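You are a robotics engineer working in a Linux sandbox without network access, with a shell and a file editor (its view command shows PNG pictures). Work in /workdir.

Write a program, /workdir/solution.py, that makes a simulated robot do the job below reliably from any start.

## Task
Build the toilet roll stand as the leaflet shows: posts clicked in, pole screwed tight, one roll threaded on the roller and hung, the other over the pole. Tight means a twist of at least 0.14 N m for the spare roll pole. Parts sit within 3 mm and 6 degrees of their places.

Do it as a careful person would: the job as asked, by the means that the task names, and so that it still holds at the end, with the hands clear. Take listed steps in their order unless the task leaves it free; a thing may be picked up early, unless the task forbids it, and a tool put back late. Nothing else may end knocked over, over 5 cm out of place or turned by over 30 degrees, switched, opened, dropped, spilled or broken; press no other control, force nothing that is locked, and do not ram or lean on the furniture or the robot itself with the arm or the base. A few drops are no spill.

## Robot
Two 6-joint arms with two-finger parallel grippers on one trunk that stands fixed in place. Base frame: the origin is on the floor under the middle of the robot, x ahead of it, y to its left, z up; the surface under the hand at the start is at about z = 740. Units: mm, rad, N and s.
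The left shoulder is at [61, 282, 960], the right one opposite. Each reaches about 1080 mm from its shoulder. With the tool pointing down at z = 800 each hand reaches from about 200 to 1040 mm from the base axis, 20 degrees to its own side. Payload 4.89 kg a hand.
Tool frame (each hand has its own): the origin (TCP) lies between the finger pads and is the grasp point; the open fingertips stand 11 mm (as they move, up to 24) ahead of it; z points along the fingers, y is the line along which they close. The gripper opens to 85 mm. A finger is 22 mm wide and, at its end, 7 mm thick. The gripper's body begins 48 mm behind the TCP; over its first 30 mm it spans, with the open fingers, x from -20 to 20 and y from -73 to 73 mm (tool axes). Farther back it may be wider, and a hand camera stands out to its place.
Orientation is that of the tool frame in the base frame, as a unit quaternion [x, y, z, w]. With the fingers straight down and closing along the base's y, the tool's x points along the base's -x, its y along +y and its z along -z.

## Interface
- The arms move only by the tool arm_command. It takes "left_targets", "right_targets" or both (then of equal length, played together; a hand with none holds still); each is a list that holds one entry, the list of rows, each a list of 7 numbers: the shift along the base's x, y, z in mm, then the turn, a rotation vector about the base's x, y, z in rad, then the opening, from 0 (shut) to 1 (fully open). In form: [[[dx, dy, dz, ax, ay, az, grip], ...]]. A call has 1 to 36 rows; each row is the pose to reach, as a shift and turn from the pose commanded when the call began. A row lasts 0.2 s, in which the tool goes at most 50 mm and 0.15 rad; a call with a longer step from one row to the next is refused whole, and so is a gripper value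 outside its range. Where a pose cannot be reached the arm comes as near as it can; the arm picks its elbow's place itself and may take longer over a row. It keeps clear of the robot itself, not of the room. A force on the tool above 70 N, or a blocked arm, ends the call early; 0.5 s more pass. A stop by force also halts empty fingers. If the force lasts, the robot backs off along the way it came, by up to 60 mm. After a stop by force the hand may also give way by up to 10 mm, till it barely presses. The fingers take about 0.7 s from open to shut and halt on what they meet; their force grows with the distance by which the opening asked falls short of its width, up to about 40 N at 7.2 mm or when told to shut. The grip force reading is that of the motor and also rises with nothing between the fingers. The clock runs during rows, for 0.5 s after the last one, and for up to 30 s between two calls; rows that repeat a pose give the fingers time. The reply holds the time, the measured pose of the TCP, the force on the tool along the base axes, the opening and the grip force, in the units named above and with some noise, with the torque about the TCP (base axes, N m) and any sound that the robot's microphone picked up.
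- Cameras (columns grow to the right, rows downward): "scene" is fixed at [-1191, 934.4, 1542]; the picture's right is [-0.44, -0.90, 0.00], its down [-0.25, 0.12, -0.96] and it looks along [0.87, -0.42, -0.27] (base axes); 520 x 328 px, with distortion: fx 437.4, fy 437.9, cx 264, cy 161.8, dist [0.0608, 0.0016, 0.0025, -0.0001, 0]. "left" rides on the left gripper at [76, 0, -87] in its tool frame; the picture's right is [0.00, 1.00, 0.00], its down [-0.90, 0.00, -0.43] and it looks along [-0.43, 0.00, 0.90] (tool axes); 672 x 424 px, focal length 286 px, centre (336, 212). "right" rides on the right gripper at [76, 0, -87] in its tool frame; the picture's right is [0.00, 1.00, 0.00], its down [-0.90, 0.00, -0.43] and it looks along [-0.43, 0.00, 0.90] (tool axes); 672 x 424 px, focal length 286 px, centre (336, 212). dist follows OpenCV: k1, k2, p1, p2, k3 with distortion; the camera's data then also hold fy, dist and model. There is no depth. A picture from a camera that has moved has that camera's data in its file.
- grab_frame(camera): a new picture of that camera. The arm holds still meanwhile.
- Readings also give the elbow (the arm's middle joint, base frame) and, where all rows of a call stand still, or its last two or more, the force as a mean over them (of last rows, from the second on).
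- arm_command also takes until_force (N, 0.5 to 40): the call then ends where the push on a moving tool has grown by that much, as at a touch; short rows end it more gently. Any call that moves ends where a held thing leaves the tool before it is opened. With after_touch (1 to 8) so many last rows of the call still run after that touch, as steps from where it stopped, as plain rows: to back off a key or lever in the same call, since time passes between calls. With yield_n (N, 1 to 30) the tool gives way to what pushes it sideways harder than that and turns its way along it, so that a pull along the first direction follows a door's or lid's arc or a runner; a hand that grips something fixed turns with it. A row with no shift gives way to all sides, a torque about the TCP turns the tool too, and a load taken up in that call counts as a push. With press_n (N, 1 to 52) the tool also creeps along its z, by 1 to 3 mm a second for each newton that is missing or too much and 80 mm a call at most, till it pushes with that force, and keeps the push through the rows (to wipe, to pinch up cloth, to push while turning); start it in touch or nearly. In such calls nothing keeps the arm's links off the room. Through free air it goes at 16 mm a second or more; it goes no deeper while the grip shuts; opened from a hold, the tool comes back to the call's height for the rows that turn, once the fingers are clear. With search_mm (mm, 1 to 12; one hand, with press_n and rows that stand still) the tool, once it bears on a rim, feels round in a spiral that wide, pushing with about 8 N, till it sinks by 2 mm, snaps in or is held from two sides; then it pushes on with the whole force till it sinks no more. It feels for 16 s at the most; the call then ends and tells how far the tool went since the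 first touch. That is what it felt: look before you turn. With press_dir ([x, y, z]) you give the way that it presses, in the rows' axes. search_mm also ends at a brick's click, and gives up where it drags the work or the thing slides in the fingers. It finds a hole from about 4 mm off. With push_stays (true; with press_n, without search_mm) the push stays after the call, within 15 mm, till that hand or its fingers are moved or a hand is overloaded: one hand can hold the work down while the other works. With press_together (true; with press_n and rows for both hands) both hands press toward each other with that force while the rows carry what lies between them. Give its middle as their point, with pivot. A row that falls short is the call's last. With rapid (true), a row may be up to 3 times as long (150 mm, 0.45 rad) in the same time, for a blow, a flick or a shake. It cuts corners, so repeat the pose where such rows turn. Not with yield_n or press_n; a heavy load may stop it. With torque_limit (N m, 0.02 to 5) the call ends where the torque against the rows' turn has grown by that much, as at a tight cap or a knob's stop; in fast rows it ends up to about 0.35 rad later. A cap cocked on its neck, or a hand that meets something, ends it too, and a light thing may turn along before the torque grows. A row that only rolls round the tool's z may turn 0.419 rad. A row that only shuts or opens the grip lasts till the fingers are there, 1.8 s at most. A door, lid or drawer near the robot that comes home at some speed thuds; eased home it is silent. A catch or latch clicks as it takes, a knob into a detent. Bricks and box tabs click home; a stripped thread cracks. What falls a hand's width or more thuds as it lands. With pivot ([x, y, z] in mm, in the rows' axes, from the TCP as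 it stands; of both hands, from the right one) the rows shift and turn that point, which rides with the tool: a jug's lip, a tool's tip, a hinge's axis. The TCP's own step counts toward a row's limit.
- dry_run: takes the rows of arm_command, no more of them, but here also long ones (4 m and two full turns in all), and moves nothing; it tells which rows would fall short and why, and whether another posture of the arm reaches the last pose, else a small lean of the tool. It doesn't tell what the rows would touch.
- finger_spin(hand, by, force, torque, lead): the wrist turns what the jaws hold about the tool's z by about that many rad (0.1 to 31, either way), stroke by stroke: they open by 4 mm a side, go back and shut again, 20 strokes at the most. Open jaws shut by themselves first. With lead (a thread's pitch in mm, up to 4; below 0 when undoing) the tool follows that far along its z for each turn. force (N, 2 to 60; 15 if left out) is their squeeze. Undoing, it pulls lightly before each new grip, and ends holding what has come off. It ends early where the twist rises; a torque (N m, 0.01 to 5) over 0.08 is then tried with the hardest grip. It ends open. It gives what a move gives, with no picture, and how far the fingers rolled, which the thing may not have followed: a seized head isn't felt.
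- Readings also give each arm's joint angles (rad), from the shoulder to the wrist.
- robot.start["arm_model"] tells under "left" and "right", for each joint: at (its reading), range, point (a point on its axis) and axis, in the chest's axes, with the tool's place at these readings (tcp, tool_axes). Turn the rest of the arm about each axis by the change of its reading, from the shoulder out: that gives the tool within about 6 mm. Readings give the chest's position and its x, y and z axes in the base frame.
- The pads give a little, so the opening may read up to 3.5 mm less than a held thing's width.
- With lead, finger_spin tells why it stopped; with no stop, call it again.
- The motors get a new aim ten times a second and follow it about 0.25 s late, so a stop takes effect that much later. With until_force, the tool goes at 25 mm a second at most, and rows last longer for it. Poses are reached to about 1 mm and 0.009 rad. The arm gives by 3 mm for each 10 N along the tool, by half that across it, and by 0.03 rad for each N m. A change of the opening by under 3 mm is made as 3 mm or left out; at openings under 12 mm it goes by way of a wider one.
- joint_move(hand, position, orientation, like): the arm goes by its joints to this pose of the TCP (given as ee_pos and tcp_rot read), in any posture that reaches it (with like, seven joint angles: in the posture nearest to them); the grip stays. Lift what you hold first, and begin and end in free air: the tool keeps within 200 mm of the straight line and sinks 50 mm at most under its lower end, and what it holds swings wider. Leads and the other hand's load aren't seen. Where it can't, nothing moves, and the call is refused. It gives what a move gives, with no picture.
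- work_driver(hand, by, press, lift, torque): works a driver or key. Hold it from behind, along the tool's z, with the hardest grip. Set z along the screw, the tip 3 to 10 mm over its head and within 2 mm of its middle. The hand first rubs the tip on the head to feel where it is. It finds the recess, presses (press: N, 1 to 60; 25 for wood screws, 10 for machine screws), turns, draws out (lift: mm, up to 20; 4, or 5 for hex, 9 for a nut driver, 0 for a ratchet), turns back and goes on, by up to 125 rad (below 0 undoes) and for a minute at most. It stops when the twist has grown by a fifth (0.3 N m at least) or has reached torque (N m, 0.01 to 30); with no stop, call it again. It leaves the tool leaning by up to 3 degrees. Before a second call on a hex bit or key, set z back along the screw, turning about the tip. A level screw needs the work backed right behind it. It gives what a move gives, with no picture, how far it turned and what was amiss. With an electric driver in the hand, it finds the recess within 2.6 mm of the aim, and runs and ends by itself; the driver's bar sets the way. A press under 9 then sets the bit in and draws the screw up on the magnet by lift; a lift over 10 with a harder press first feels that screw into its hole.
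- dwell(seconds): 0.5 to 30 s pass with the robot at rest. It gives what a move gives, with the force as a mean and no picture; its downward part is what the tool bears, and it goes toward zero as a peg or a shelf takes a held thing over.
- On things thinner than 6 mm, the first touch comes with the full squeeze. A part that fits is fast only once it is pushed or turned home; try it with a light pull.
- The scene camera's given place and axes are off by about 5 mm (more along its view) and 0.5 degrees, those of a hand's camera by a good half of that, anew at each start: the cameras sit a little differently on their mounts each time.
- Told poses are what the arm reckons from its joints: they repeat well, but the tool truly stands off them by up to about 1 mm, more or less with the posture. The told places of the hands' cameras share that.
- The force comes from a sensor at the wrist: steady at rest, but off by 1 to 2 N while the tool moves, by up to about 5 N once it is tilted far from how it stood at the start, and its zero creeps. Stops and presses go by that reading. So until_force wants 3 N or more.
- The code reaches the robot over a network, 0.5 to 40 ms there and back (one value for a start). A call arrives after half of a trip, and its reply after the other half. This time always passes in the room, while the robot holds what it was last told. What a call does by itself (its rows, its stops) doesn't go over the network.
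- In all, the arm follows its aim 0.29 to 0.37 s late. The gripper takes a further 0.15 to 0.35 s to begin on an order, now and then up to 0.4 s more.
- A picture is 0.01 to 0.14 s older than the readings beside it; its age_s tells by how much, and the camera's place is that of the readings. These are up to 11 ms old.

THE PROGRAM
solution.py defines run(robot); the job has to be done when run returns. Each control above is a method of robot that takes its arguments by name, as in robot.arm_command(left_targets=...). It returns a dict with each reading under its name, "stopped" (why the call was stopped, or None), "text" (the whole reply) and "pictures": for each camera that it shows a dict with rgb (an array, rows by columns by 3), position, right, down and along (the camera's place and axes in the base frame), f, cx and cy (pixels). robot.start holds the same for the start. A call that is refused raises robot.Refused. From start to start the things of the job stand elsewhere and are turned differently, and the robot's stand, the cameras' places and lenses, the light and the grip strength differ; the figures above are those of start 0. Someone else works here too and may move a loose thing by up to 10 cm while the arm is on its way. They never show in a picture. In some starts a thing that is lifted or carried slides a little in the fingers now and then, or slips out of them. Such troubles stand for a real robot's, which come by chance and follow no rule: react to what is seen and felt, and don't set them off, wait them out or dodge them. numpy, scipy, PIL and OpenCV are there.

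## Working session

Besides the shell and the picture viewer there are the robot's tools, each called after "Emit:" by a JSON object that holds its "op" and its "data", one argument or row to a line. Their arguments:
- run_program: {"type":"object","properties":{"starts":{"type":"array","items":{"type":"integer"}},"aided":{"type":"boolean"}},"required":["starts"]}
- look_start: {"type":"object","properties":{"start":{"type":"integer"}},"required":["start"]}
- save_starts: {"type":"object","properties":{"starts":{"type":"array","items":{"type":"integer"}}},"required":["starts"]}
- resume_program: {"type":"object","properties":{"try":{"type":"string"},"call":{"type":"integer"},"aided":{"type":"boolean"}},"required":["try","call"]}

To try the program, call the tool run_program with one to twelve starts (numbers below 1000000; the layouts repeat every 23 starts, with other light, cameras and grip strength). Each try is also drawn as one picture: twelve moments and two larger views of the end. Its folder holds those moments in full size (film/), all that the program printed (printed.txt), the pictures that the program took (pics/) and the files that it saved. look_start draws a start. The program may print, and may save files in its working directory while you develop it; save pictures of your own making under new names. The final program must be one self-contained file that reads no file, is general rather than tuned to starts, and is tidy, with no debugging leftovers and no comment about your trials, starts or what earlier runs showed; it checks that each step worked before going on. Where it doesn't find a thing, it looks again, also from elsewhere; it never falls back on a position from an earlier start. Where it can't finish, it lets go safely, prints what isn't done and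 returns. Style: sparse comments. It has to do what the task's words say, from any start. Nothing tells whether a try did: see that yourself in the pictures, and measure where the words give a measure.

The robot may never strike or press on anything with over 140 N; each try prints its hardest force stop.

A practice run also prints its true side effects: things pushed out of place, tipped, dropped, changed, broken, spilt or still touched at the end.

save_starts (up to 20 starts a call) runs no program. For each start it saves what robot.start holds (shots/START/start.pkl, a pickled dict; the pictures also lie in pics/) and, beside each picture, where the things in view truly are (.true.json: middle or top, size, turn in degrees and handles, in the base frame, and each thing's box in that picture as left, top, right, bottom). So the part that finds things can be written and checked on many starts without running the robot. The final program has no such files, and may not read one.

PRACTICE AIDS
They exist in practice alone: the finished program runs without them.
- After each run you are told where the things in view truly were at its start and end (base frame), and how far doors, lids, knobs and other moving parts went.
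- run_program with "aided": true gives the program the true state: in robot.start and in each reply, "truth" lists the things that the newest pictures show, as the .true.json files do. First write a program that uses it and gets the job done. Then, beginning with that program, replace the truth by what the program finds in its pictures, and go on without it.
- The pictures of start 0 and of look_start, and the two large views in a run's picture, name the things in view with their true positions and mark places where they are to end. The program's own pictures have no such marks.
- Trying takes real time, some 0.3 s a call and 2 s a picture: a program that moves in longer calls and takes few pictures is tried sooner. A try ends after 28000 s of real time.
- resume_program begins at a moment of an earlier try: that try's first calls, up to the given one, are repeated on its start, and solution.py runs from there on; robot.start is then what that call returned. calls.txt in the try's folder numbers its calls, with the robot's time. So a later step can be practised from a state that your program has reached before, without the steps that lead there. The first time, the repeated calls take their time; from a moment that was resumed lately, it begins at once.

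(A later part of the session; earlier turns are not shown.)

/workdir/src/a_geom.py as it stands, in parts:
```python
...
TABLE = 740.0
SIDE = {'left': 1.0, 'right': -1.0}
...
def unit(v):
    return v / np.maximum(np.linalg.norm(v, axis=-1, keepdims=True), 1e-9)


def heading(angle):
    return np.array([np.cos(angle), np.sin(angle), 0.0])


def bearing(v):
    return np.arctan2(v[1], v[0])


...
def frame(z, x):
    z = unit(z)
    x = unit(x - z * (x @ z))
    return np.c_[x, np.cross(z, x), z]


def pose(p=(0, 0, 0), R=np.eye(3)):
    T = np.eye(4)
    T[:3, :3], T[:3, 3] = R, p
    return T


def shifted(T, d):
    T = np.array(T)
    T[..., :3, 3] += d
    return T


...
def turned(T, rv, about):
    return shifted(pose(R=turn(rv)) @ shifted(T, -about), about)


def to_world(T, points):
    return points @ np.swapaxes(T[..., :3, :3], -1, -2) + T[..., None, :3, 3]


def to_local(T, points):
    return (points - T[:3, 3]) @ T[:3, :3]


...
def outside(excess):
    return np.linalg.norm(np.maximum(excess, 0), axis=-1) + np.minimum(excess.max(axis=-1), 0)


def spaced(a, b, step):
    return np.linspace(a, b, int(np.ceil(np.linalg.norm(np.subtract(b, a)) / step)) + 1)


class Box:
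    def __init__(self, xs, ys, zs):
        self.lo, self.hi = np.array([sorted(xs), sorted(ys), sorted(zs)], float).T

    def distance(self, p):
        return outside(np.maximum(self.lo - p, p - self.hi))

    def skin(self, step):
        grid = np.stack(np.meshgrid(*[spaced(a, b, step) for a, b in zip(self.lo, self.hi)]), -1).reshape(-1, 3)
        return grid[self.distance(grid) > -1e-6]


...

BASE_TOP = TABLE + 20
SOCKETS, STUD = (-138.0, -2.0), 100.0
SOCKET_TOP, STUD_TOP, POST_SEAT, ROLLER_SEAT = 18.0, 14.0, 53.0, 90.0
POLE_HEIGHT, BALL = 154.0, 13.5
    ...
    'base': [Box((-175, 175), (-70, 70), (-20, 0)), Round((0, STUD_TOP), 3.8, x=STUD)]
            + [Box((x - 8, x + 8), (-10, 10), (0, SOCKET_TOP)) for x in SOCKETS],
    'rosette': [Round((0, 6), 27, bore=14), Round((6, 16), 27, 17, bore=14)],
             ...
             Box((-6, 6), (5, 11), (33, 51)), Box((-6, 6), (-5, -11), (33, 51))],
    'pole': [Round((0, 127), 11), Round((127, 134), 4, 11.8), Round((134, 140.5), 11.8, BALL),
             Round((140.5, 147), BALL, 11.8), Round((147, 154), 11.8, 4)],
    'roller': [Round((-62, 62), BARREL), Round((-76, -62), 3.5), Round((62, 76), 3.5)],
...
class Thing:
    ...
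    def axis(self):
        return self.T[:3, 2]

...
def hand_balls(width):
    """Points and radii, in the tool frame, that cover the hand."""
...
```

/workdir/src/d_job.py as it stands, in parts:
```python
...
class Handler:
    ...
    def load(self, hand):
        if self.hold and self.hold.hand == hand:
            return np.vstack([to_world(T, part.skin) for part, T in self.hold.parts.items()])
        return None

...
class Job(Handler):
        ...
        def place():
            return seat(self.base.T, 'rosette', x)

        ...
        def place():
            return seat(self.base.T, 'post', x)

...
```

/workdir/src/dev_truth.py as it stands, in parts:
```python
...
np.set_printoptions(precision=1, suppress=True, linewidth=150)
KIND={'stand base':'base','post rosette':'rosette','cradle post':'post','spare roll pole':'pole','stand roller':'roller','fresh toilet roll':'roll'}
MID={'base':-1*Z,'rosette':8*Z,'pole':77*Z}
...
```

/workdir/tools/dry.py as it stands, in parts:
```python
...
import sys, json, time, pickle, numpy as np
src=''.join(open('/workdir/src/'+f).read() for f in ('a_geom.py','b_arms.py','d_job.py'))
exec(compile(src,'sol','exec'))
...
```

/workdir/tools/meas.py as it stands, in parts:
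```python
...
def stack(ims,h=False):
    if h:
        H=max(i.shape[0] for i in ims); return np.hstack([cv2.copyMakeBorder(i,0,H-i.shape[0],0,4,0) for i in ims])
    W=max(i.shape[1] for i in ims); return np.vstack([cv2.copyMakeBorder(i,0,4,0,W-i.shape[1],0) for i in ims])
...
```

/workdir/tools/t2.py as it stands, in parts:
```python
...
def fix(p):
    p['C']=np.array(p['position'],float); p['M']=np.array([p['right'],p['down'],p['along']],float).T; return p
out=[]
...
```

View /workdir/v/a.png

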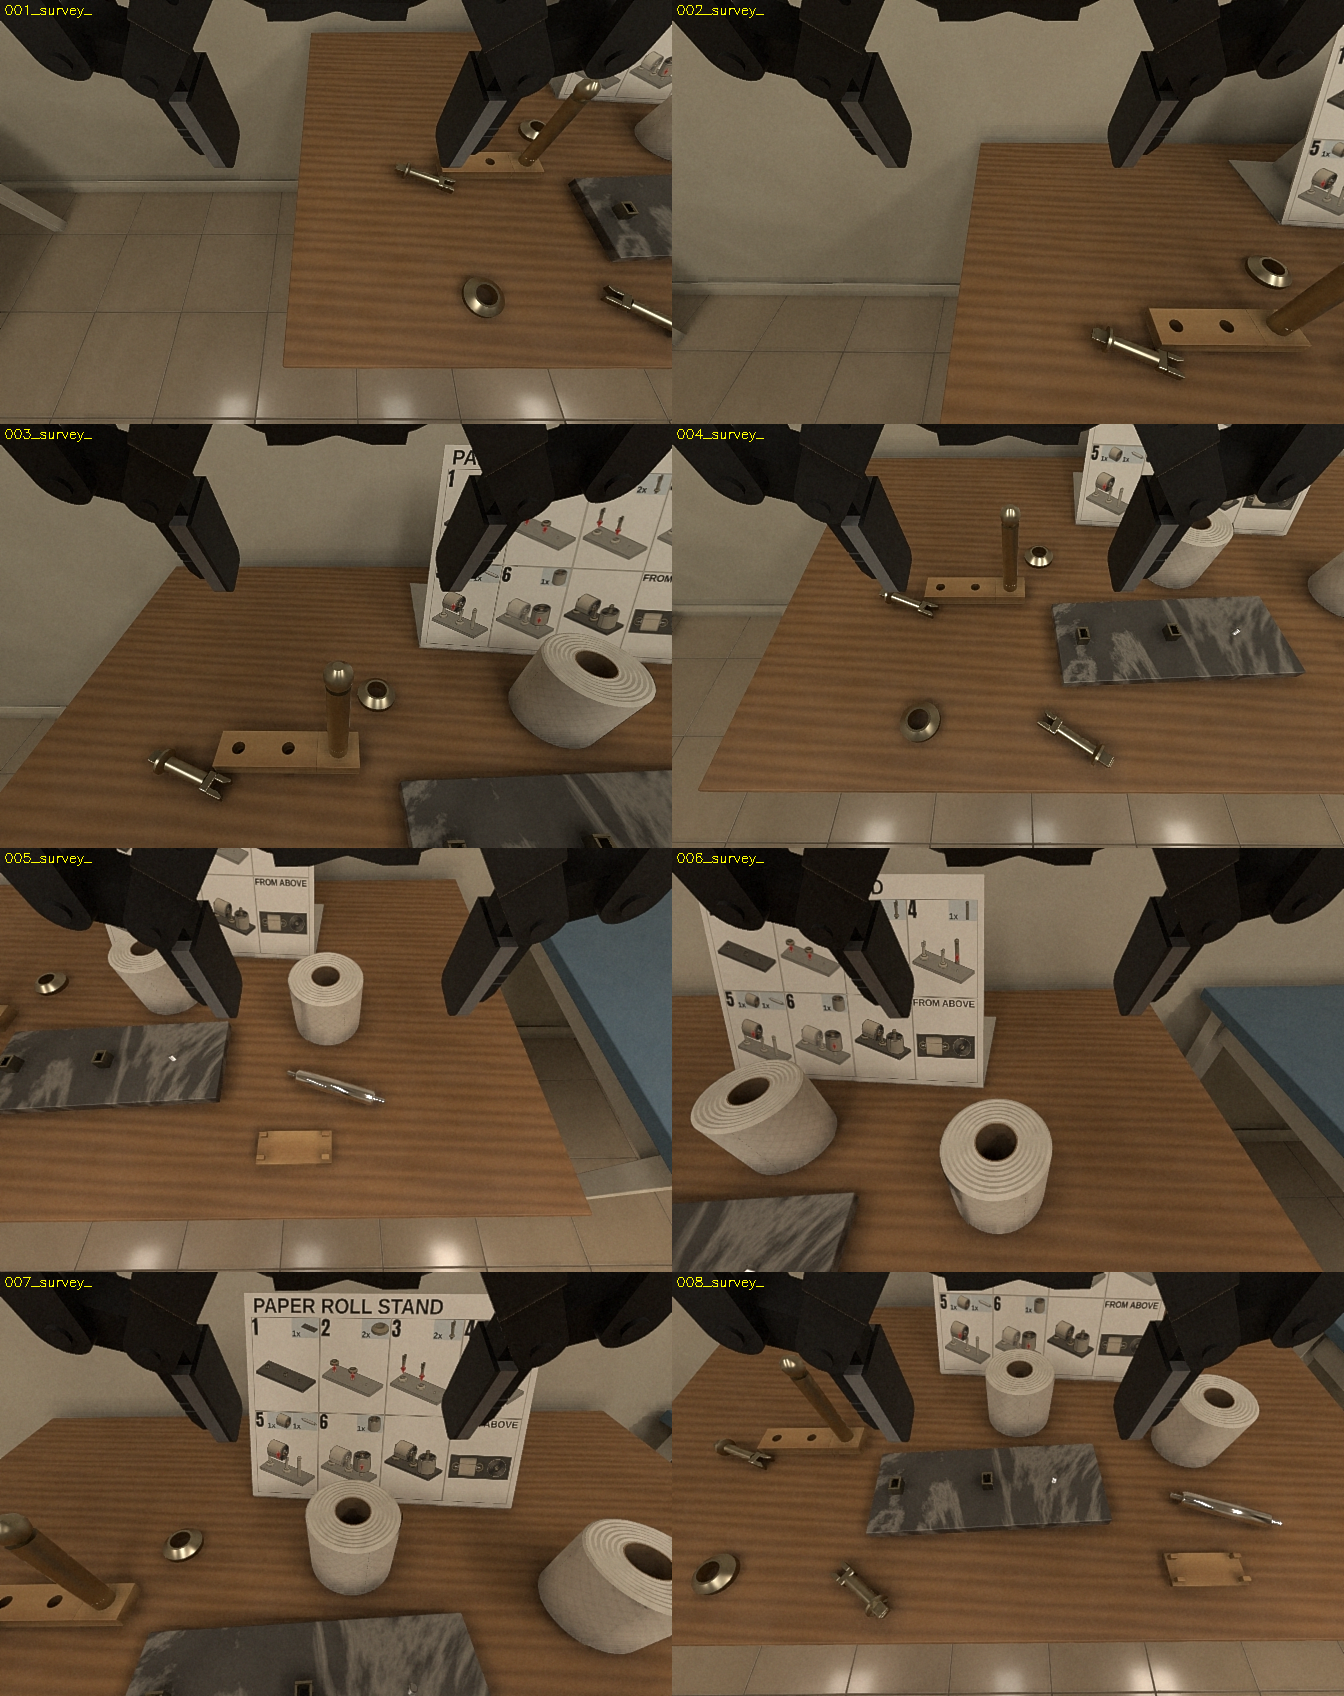

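```bash
cd /workdir && cat > tools/show.py <<'E'
import sys, pickle, glob, cv2, numpy as np
# show.py out scale cols flip files[:l,t,r,b][@index]...
out, sc, cols, flip = sys.argv[1], float(sys.argv[2]), int(sys.argv[3]), int(sys.argv[4])
ims=[]
for a in sys.argv[5:]:
    crop=idx=None
    if '@' in a: a,idx=a.split('@')
    if ':' in a: a,c=a.split(':'); crop=list(map(int,c.split(',')))
    fs=sorted(glob.glob(a))
    for f in (fs if idx is None else [fs[int(idx)]] if fs else []):
        im = pickle.load(open(f,'rb'))['rgb'][:,:,::-1].copy() if f.endswith('pkl') else cv2.imread(f)
        if crop: im=im[crop[1]:crop[3],crop[0]:crop[2]]
        if flip: im=im[::-1,::-1].copy()
        im=cv2.resize(im,None,fx=sc,fy=sc,interpolation=cv2.INTER_CUBIC)
        cv2.putText(im,f.split('start')[-1][:-4],(4,14),0,0.45,(0,255,255),1)
        ims.append(im)
h=max(i.shape[0] for i in ims); w=max(i.shape[1] for i in ims)
ims=[cv2.copyMakeBorder(i,0,h-i.shape[0],0,w-i.shape[1],cv2.BORDER_CONSTANT) for i in ims]
while len(ims)%cols: ims.append(np.zeros_like(ims[0]))
cv2.imwrite(out,np.vstack([np.hstack(ims[i:i+cols]) for i in range(0,len(ims),cols)]))
E
C=186,60,486,340
python tools/show.py v/a.png 1.25 4 1 $(for s in 27 30 37 44; do for k in confirm_rosette hover_rosette confirm_post hover_post; do echo "runs/015_start$s/*_$k.pkl:$C@0"; done; done)
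```

```text
(no output)
```

View /workdir/v/a.png

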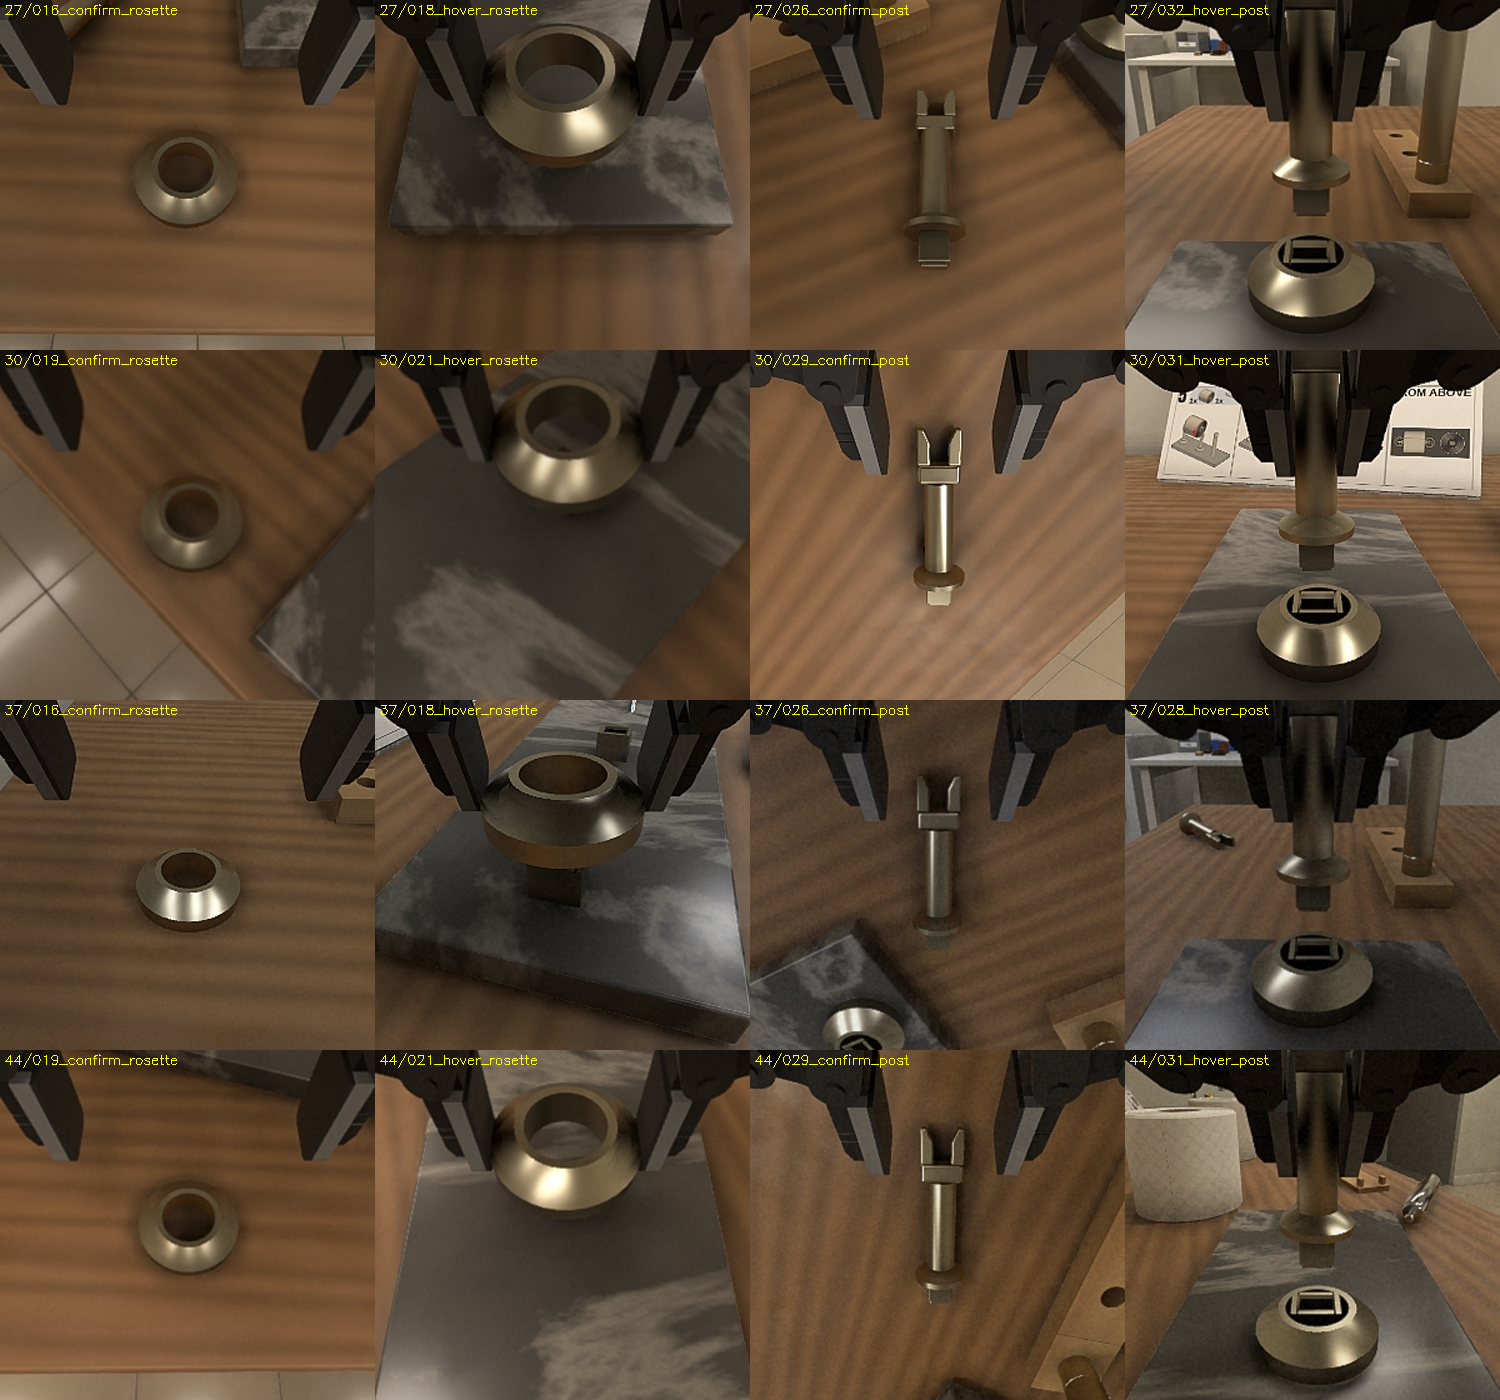

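```bash
cd /workdir && C=166,20,506,340
python tools/show.py v/a.png 0.9 5 1 $(for s in 27 37 44 40; do for k in confirm_pole hover_pole confirm_roller hover_roller hover_roll; do echo "runs/015_start$s/*_$k.pkl:$C@-1"; done; done)
```

```text
(no output)
```

View /workdir/v/a.png

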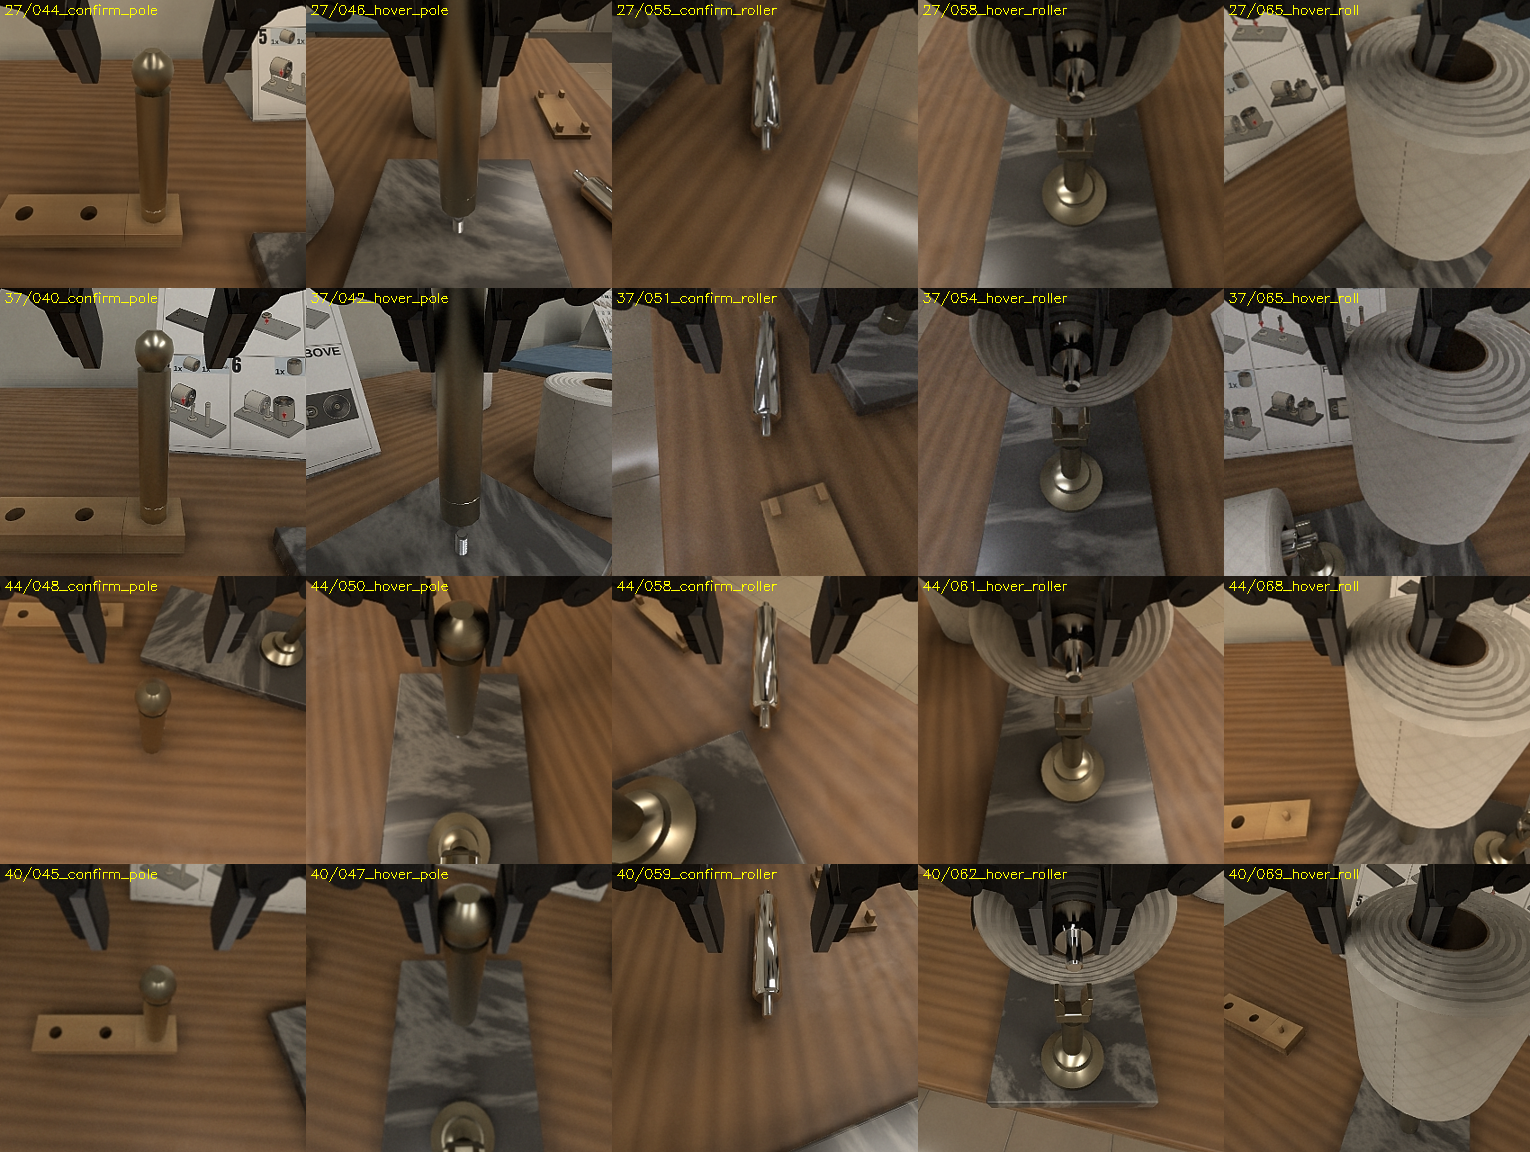

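```bash
cd /workdir && cat > tools/t3.py <<'E'
import pickle,glob,cv2,numpy as np
rows=[]
for s,n in ((27,4),(30,4),(37,4),(40,8),(44,8),(29,4)):
    p=pickle.load(open(glob.glob(f'runs/015_start{s}/00{n}_*.pkl')[0],'rb'))
    im=cv2.GaussianBlur(p['rgb'].astype(np.float32),(0,0),1.0)
    l=np.log(im+6); c=np.dstack([l[...,0]-l[...,1],l[...,1]-l[...,2]]); L=l.mean(2)
    m=(c[...,0]>0.2)&(c[...,1]>0.2)&(L>3.5)
    w=np.median(c[m],0); print(s,w,c[m].std(0),np.median(L[m]))
    u=w/np.linalg.norm(w); sat=c@u/np.linalg.norm(w); yel=c@np.array([-u[1],u[0]])
    g=lambda a:cv2.cvtColor(np.clip(a,0,255).astype(np.uint8),cv2.COLOR_GRAY2BGR)
    rows.append(np.hstack([x[::-1,::-1][90:400,60:612] for x in (p['rgb'][...,::-1],g(sat*170),g(100+yel*900))]))
cv2.imwrite('v/a.png',cv2.resize(np.vstack(rows),None,fx=.85,fy=.85,interpolation=cv2.INTER_AREA))
E
python tools/t3.py
```

```text
27 [0.31311822 0.41377962] [0.02000499 0.0376137 ] 4.385307
30 [0.33707952 0.43970728] [0.02599619 0.04731523] 4.185921
37 [0.26208735 0.3396988 ] [0.01549429 0.03038036] 4.3477483
40 [0.30165195 0.40589535] [0.01890483 0.03840515] 4.3936715
44 [0.3416996  0.44469452] [0.02548595 0.04292447] 4.4444447
29 [0.279634   0.36818218] [0.01660508 0.03443271] 4.4766526
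```

View /workdir/v/a.png

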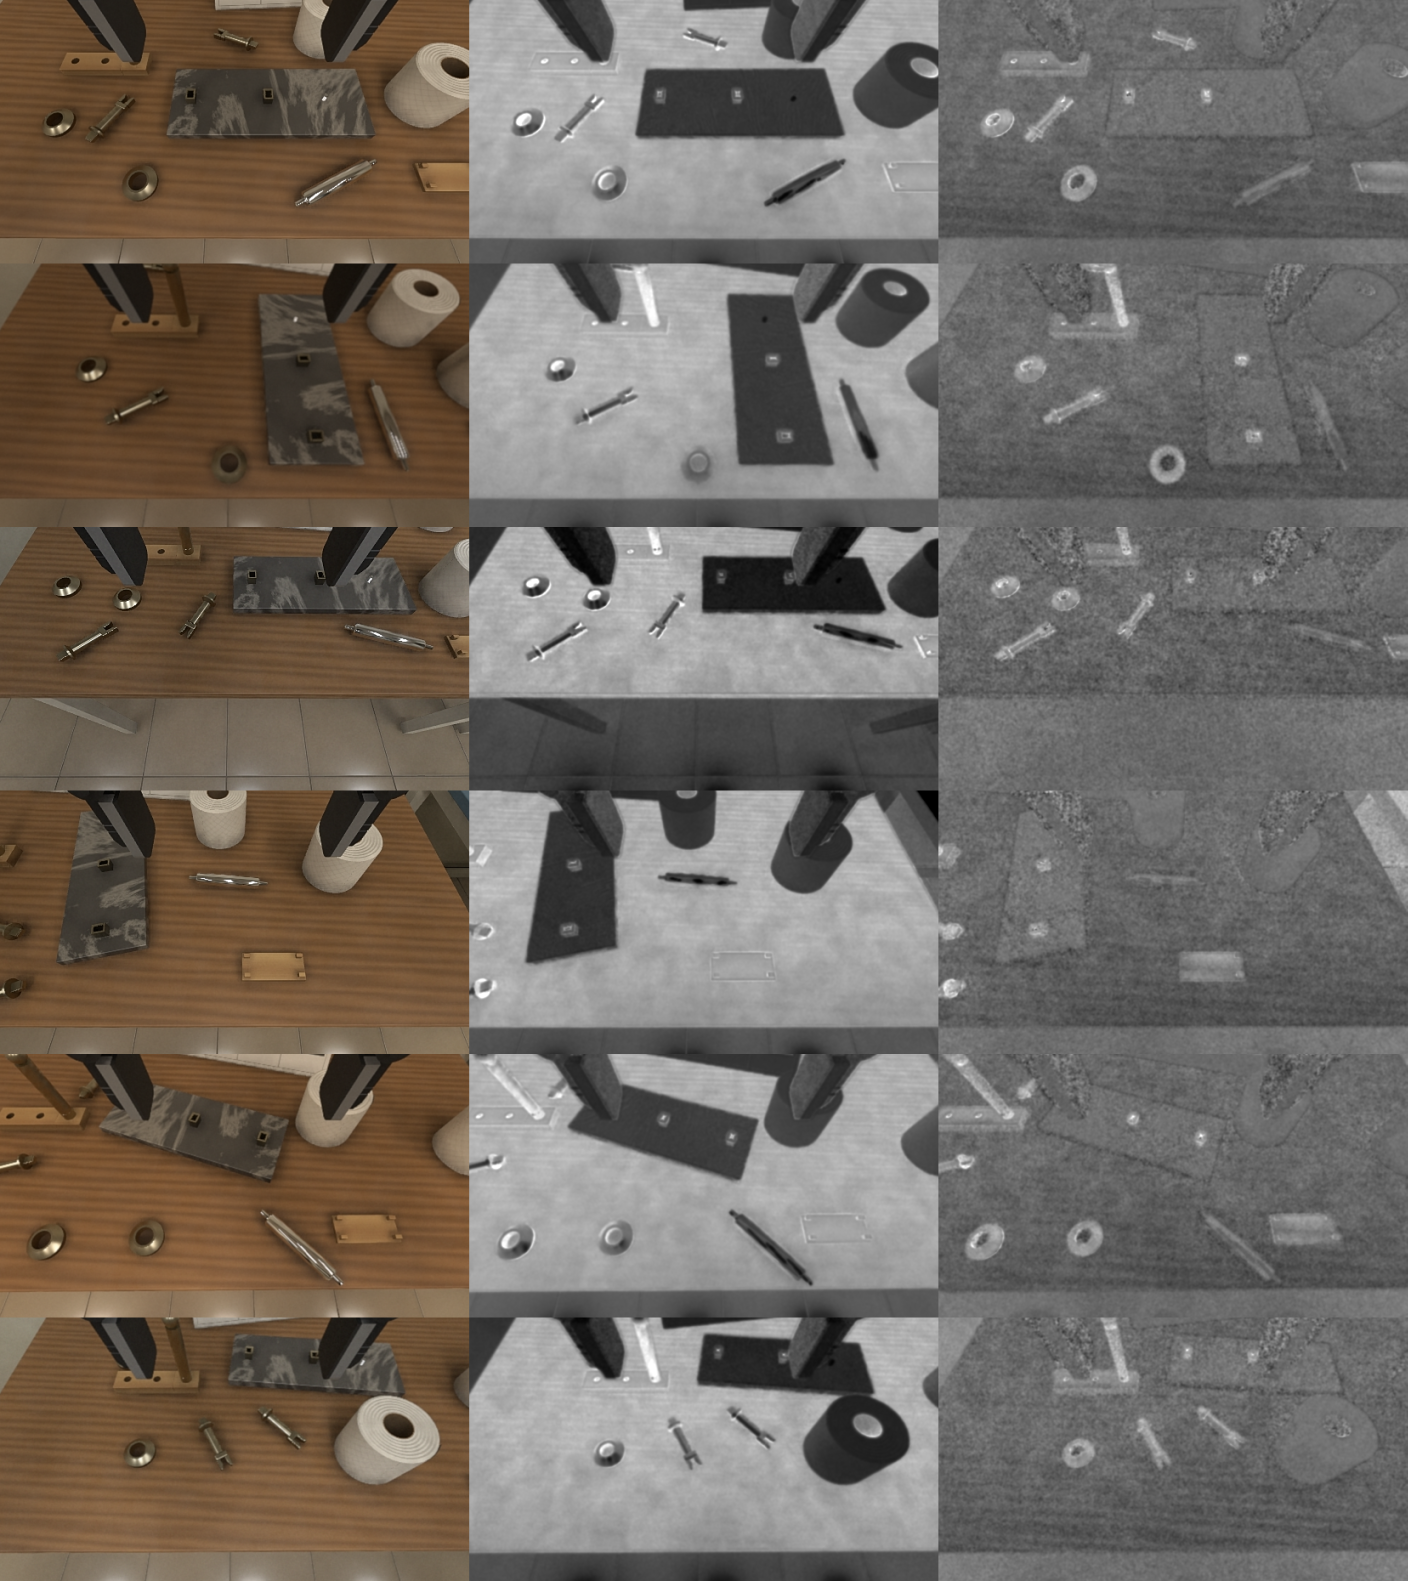

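```bash
cd /workdir && python - <<'E'
s=open('src/a_geom.py').read()
old=s[s.index("class Box:"):s.index("BASE_TOP = TABLE + 20")]
new='''def segment(a, b, step):
    """Points along an edge, clear of its ends, each with the edge's direction."""
    stops = spaced(a, b, step)
    return np.c_[(stops[1:] + stops[:-1]) / 2, np.tile(unit(np.subtract(b, a)), (len(stops) - 1, 1))]


def circle(centre, radius, step, axes=np.eye(3)):
    """Points on a circle, each with its tangent."""
    a = np.linspace(0, 2 * np.pi, 4 * int(np.ceil(np.pi / 2 * radius / step)), endpoint=False)
    outward = np.c_[np.cos(a), np.sin(a), 0 * a] @ axes.T
    return np.c_[centre + radius * outward, np.cross(axes[:, 2], outward)]


class Box:
    """A block; with `wall`, one that is open at the top."""

    def __init__(self, xs, ys, zs, wall=0.0):
        self.lo, self.hi = np.array([sorted(xs), sorted(ys), sorted(zs)], float).T
        self.wall = wall

    def distance(self, p):
        return outside(np.maximum(self.lo - p, p - self.hi))

    def skin(self, step):
        grid = np.stack(np.meshgrid(*[spaced(a, b, step) for a, b in zip(self.lo, self.hi)]), -1).reshape(-1, 3)
        return grid[self.distance(grid) > -1e-6]

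    def edges(self, eye, step):
        corners = np.array(list(itertools.product(*zip(self.lo, self.hi))))
        pairs = [(a, b) for a, b in itertools.combinations(corners, 2) if (a != b).sum() == 1]
        if self.wall:
            inner = corners[1::2] + self.wall * np.array([[1, 1, 0], [1, -1, 0], [-1, 1, 0], [-1, -1, 0]])
            pairs += [(inner[i], inner[k]) for i, k in ((0, 1), (1, 3), (3, 2), (2, 0))]
        return [segment(a, b, step) for a, b in pairs]


class Round:
    """A cylinder, cone or tube along z."""

    def __init__(self, zs, radius, top=None, bore=0.0, x=0.0):
        self.zs, self.radii, self.bore, self.axis = zs, (radius, top or radius), bore, x * X

    def distance(self, p):
        rho = np.hypot(p[..., 0] - self.axis[0], p[..., 1])
        across = rho - np.interp(p[..., 2], self.zs, self.radii)
        if self.bore:
            across = np.maximum(across, self.bore - rho)
        return outside(np.stack([across, np.maximum(self.zs[0] - p[..., 2], p[..., 2] - self.zs[1])], -1))

    def skin(self, step):
        rings = [(z, np.interp(z, self.zs, self.radii)) for z in spaced(*self.zs, step)]
        rings += [(z, r) for z, outer in zip(self.zs, self.radii) for r in spaced(self.bore, outer, step)[:-1] if r]
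        return np.vstack([circle(self.axis + z * Z, r, step)[:, :3] for z, r in rings])

    def edges(self, eye, step):
        ends = list(zip(self.zs, self.radii))
        found = [circle(self.axis + z * Z, r, step) for z, outer in ends for r in (outer, self.bore) if r]
        (z0, r0), (z1, r1) = ends
        way = eye - self.axis
        cosine = (r0 + (r1 - r0) * (way[2] - z0) / (z1 - z0)) / np.hypot(*way[:2])
        if abs(cosine) < 1:
            for side in (heading(bearing(way) + sign * np.arccos(cosine)) for sign in (1, -1)):
                found.append(segment(*(self.axis + z * Z + r * side for z, r in ends), step))
        return found


class Ball:
    def __init__(self, z, radius):
        self.centre, self.radius = z * Z, radius

    def distance(self, p):
        return np.linalg.norm(p - self.centre, axis=-1) - self.radius

    def skin(self, step):
        return self.centre + self.radius * unit(Box((-9, 9), (-9, 9), (-9, 9)).skin(step))

    def edges(self, eye, step):
        way = eye - self.centre
        ratio = self.radius / np.linalg.norm(way)
        axes = frame(way, np.cross(way, X + 0.3 * Y))
        return [circle(self.centre + ratio ** 2 * way, self.radius * np.sqrt(1 - ratio ** 2), step, axes)]


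'''
s=s.replace(old,new)
s=s.replace("""(-10, 10), (0, SOCKET_TOP)) for x in SOCKETS]""","""(-10, 10), (0, SOCKET_TOP), wall=2.8) for x in SOCKETS]""")
s=s.replace("""[Round((0, 127), 11), Round((127, 134), 4, 11.8), Round((134, 140.5), 11.8, BALL),
             Round((140.5, 147), BALL, 11.8), Round((147, 154), 11.8, 4)],""","""[Round((0, 127), 11), Ball(POLE_HEIGHT - BALL, BALL)],""")
open('src/a_geom.py','w').write(s)
E
cat > src/c_vision.py <<'E'


# ---------------------------------------------------------------- pictures

class View:
    """A picture of a hand camera. mount[0] is how the camera truly sits, against its told place."""

    def __init__(self, picture, tool, width, mount):
        self.told = pose(picture['position'], np.c_[picture['right'], picture['down'], picture['along']])
        self.mount, self.f, self.centre = mount, picture['f'], np.array([picture['cx'], picture['cy']])
        self.colour = cv2.GaussianBlur(np.float32(picture['rgb']), (0, 0), 0.7)
        self.free = np.ones(self.colour.shape[:2], np.float32)
        self.free[:3] = self.free[-3:] = self.free[:, :3] = self.free[:, -3:] = 0
        points, radii = hand_balls(width)
        for side in (1, -1):
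            for near, far in ((-45, 40), (-70, -10)):
                chosen = (side * points[:, 1] >= 0) & (points[:, 2] > near) & (points[:, 2] < far)
                corners = (points[chosen, None] + (radii[chosen, None, None] / 1.5 + 2) * CUBE).reshape(-1, 3)
                cv2.fillConvexPoly(self.free, cv2.convexHull(np.int32(self.project(to_world(tool, corners)))), 0)

    @property
    def camera(self):
        return self.told @ self.mount[0]

    def project(self, points):
        local = to_local(self.camera, points)
        return self.centre + self.f * local[..., :2] / np.maximum(local[..., 2:], 1.0)

    def shows(self, points):
        return sample(self.free, self.project(points)) > 0.99


CUBE = np.array(list(itertools.product((-1, 1), repeat=3)))


def sample(image, pixels):
    flat = np.float32(pixels).reshape(len(pixels), -1, 2)
    return cv2.remap(image, flat, None, cv2.INTER_LINEAR).reshape(pixels.shape[:-1] + image.shape[2:])


def hidden(points, eye, things):
    """Which points the things hide from the eye."""
    rays, blocked = unit(eye - points), np.zeros(len(points), bool)
    for thing in things:
        ahead = ((thing.at - points) * rays).sum(1)
        aside = np.linalg.norm(thing.at - points - ahead[:, None] * rays, axis=1)
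        live = np.flatnonzero((aside < thing.size) & (ahead > -thing.size) & ~blocked)
        travelled = np.maximum(ahead[live] - thing.size, 0.7)
        while len(live):
            distance = thing.distance(points[live] + travelled[:, None] * rays[live])
            blocked[live[distance < -0.15]] = True
            travelled += np.maximum(distance, np.minimum(0.5 + travelled / 3, 5))
            going = (distance >= -0.15) & (travelled < ahead[live] + thing.size)
            live, travelled = live[going], travelled[going]
    return blocked


class Outline:
    """The edges of a thing that a view should show, and the edges that the picture has across them."""

    def __init__(self, thing, view, others, step=4.0):
        eye = view.camera[:3, 3]
        step *= np.linalg.norm(eye - thing.at) / view.f * (1 + thing.size / 150)
        edges = [edge for solid in thing.solids for edge in solid.edges(to_local(thing.T, eye), step)]
        edges = np.vstack(edges)
        points = to_world(thing.T, edges[:, :3])
        along = view.project(points + 0.1 * edges[:, 3:] @ thing.T[:3, :3].T) - view.project(points)
        keep = view.shows(points) & (np.linalg.norm(along, axis=1) > 0.03 * view.f / np.linalg.norm(eye - thing.at))
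        self.count = len(points)
        keep[keep] = ~hidden(points[keep], eye, [thing, *others])
        self.thing, self.view, self.local = thing, view, edges[keep, :3]
        self.points, self.along = points[keep], unit(along[keep])
        self.across, self.pixels = self.along @ [[0, 1], [-1, 0]], view.project(self.points)

    def shift(self, points):
        """How far the edges move across themselves in the picture if their points go there."""
        return ((self.view.project(points) - self.pixels) * self.across).sum(-1)

    def peaks(self, reach):
        """Offsets across each edge, and the strength of the picture's edge at each offset (0 off its crest)."""
        steps = np.arange(-reach - 1, reach + 1.1, 0.5)
        pixels = self.pixels[:, None] + steps[:, None] * self.across[:, None]
        colours = np.mean([sample(self.view.colour, pixels + d * self.along[:, None]) for d in (-1.5, 0, 1.5)], axis=0)
        level = (colours[:, 2:] + colours[:, :-2]) / 2 + 12
        change = colours[:, 2:] - colours[:, :-2]
        shade = (change * level).sum(-1, keepdims=True) / (level ** 2).sum(-1, keepdims=True)
        tint = np.linalg.norm(change - shade * level, axis=-1)
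        slope = np.hypot(shade[..., 0] * level.mean(-1), TINT_WEIGHT * tint)
        before, middle, after = slope[:, :-2], slope[:, 1:-1], slope[:, 2:]
        crest = (middle > before) & (middle >= after) & (sample(self.view.free, pixels[:, 2:-2]) > 0.99)
        offsets = steps[2:-2] + crest * 0.25 * (after - before) / np.maximum(2 * middle - before - after, 1e-6)
        contrast = (middle / level[:, 1:-1].mean(-1)) ** 2
        return offsets, crest * contrast / (contrast + FAINT ** 2)


TINT_WEIGHT, FAINT = 3.0, 0.07


def moved(T, twist, about):
    return shifted(turned(T, twist[3:], about), twist[:3])


def swept(points, twists, about):
    return points + twists[:, None, :3] + np.cross(twists[:, None, 3:], points - about)


def nearest_edges(outline, width):
    """For each edge point: the likely offset of the picture's edge, and how much to trust it."""
    offsets, strength = outline.peaks(np.ceil(2.5 * width))
    weights = strength * np.exp(-0.5 * (offsets / width) ** 2)
    best = weights.argmax(1)[:, None]
    return np.take_along_axis(offsets, best, 1)[:, 0], weights.max(1)
E
cat > tools/vl.py <<'E'
import sys, glob, pickle, time, numpy as np, cv2
np.set_printoptions(precision=2,suppress=True,linewidth=170)
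FILES=('a_geom.py','b_arms.py','c_vision.py')
exec(compile(''.join(open('/workdir/src/'+f).read() for f in FILES),'sol','exec'))
KIND={'stand base':'base','post rosette':'rosette','cradle post':'post','spare roll pole':'pole','stand roller':'roller','fresh toilet roll':'roll'}
RUNS=sorted(glob.glob('/workdir/runs/01[45]_start*'))
def load(run,pat='*',mounts=None):
    mounts=mounts or {h:[pose()] for h in SIDE}; out=[]
    for f in sorted(glob.glob(f'{run}/{pat}.pkl')):
        p=pickle.load(open(f,'rb')); v=View(p,p['tool'],p['width'],mounts[p['hand']]); v.p=p; v.name=f.split('/')[-1][:-4]; v.hand=p['hand']; out.append(v)
    return out,mounts
def things_of(v):
    out=[]
    for k,T,f in v.p['things']: t=Thing(k,T); t.fitted=f; out.append(t)
    return out
def draw(v,outlines,sc=3,pad=12,box=None):
    px=np.vstack([o.pixels for o in outlines])
    if box is None:
        lo=np.maximum(px.min(0)-pad,0).astype(int); hi=np.minimum(px.max(0)+pad,[672,424]).astype(int)
    else: lo,hi=np.array(box[:2]),np.array(box[2:])
    im=v.p['rgb'][lo[1]:hi[1],lo[0]:hi[0],::-1]
    im=np.clip(im*(110/np.mean(im)),0,255).astype(np.uint8)
    im=cv2.resize(im,None,fx=sc,fy=sc,interpolation=cv2.INTER_CUBIC)
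    for q in (px-lo+0.5)*sc-0.5: cv2.circle(im,tuple(np.int32(q*16)),14,(255,255,0),-1,cv2.LINE_AA,4)
    return im[::-1,::-1].copy()
def sheet(ims,cols,out='/workdir/v/a.png',labels=None):
    h=max(i.shape[0] for i in ims); w=max(i.shape[1] for i in ims)
    ims=[cv2.copyMakeBorder(i,0,h-i.shape[0],0,w-i.shape[1],cv2.BORDER_CONSTANT) for i in ims]
    for i,l in zip(ims,labels or []): cv2.putText(i,str(l),(4,14),0,0.45,(0,255,255),1)
    while len(ims)%cols: ims.append(np.zeros_like(ims[0]))
    cv2.imwrite(out,np.vstack([np.hstack(ims[i:i+cols]) for i in range(0,len(ims),cols)]))
E
cat > tools/t4.py <<'E'
exec(open('/workdir/tools/vl.py').read())
vs,m=load('runs/015_start27','0*calib*'); vs+=load('runs/015_start27','0*hover*')[0][::2][:3]
ims=[]
for v in vs[:3]+vs[6:]:
    th=things_of(v); t=time.time(); os=[Outline(a,v,[b for b in th if b is not a]) for a in th]; print(time.time()-t,[len(o.points) for o in os])
    v.p['rgb']=(v.p['rgb']*v.free[...,None]+(1-v.free[...,None])*(v.p['rgb']+[0,0,50])).clip(0,255).astype(np.uint8)
    ims.append(draw(v,os,1,box=(0,0,672,424)))
sheet(ims,2)
for run in RUNS[:16:3]:
  for h in SIDE:
    r=[]
    for v in load(run)[0]:
        if v.hand==h:
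            l=np.log(v.colour+6); c=np.dstack([l[...,0]-l[...,1],l[...,1]-l[...,2]]); L=l.mean(2); k=(c[...,0]>0.2)&(c[...,1]>0.2)&(L>3.5)
            if k.mean()>.2: r.append([*np.median(c[k],0),np.median(L[k])])
    print(run[-7:],h,np.mean(r,0),np.std(r,0)*10)
E
python tools/t4.py
```

```text
0.03972744941711426 [178, 118, 74, 59, 47, 27, 93, 101, 0, 0, 0, 10]
0.032349586486816406 [101, 0, 0, 62, 9, 77, 0, 111, 0, 0, 4, 8]
0.03272438049316406 [111, 100, 0, 65, 0, 23, 0, 112, 0, 0, 0, 3]
0.030858516693115234 [60, 290, 0, 0, 0, 0, 0, 89, 0, 34, 0, 1]
0.036486148834228516 [136, 216, 0, 0, 0, 0, 135, 0, 22, 77, 0, 0]
0.033809661865234375 [82, 0, 0, 59, 28, 119, 0, 0, 43, 0, 69, 2]
start10 left [0.28 0.38 4.36] [0.07 0.18 0.57]
start10 right [0.33 0.42 4.23] [0.03 0.06 0.53]
_start9 left [0.29 0.4  4.31] [0.21 0.47 0.81]
_start9 right [0.33 0.43 4.27] [0.13 0.29 0.77]
start28 left [0.25 0.39 4.29] [0.07 0.19 0.96]
start28 right [0.29 0.4  4.4 ] [0.07 0.16 0.64]
start31 left [0.29 0.35 4.53] [0.07 0.15 0.79]
start31 right [0.26 0.37 4.41] [0.06 0.11 0.87]
start38 left [0.35 0.43 4.37] [0.15 0.36 0.91]
start38 right [0.35 0.42 4.41] [0.09 0.24 0.48]
start45 left [0.27 0.38 4.23] [0.11 0.21 0.81]
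start45 right [0.26 0.34 4.2 ] [0.07 0.19 0.82]
```

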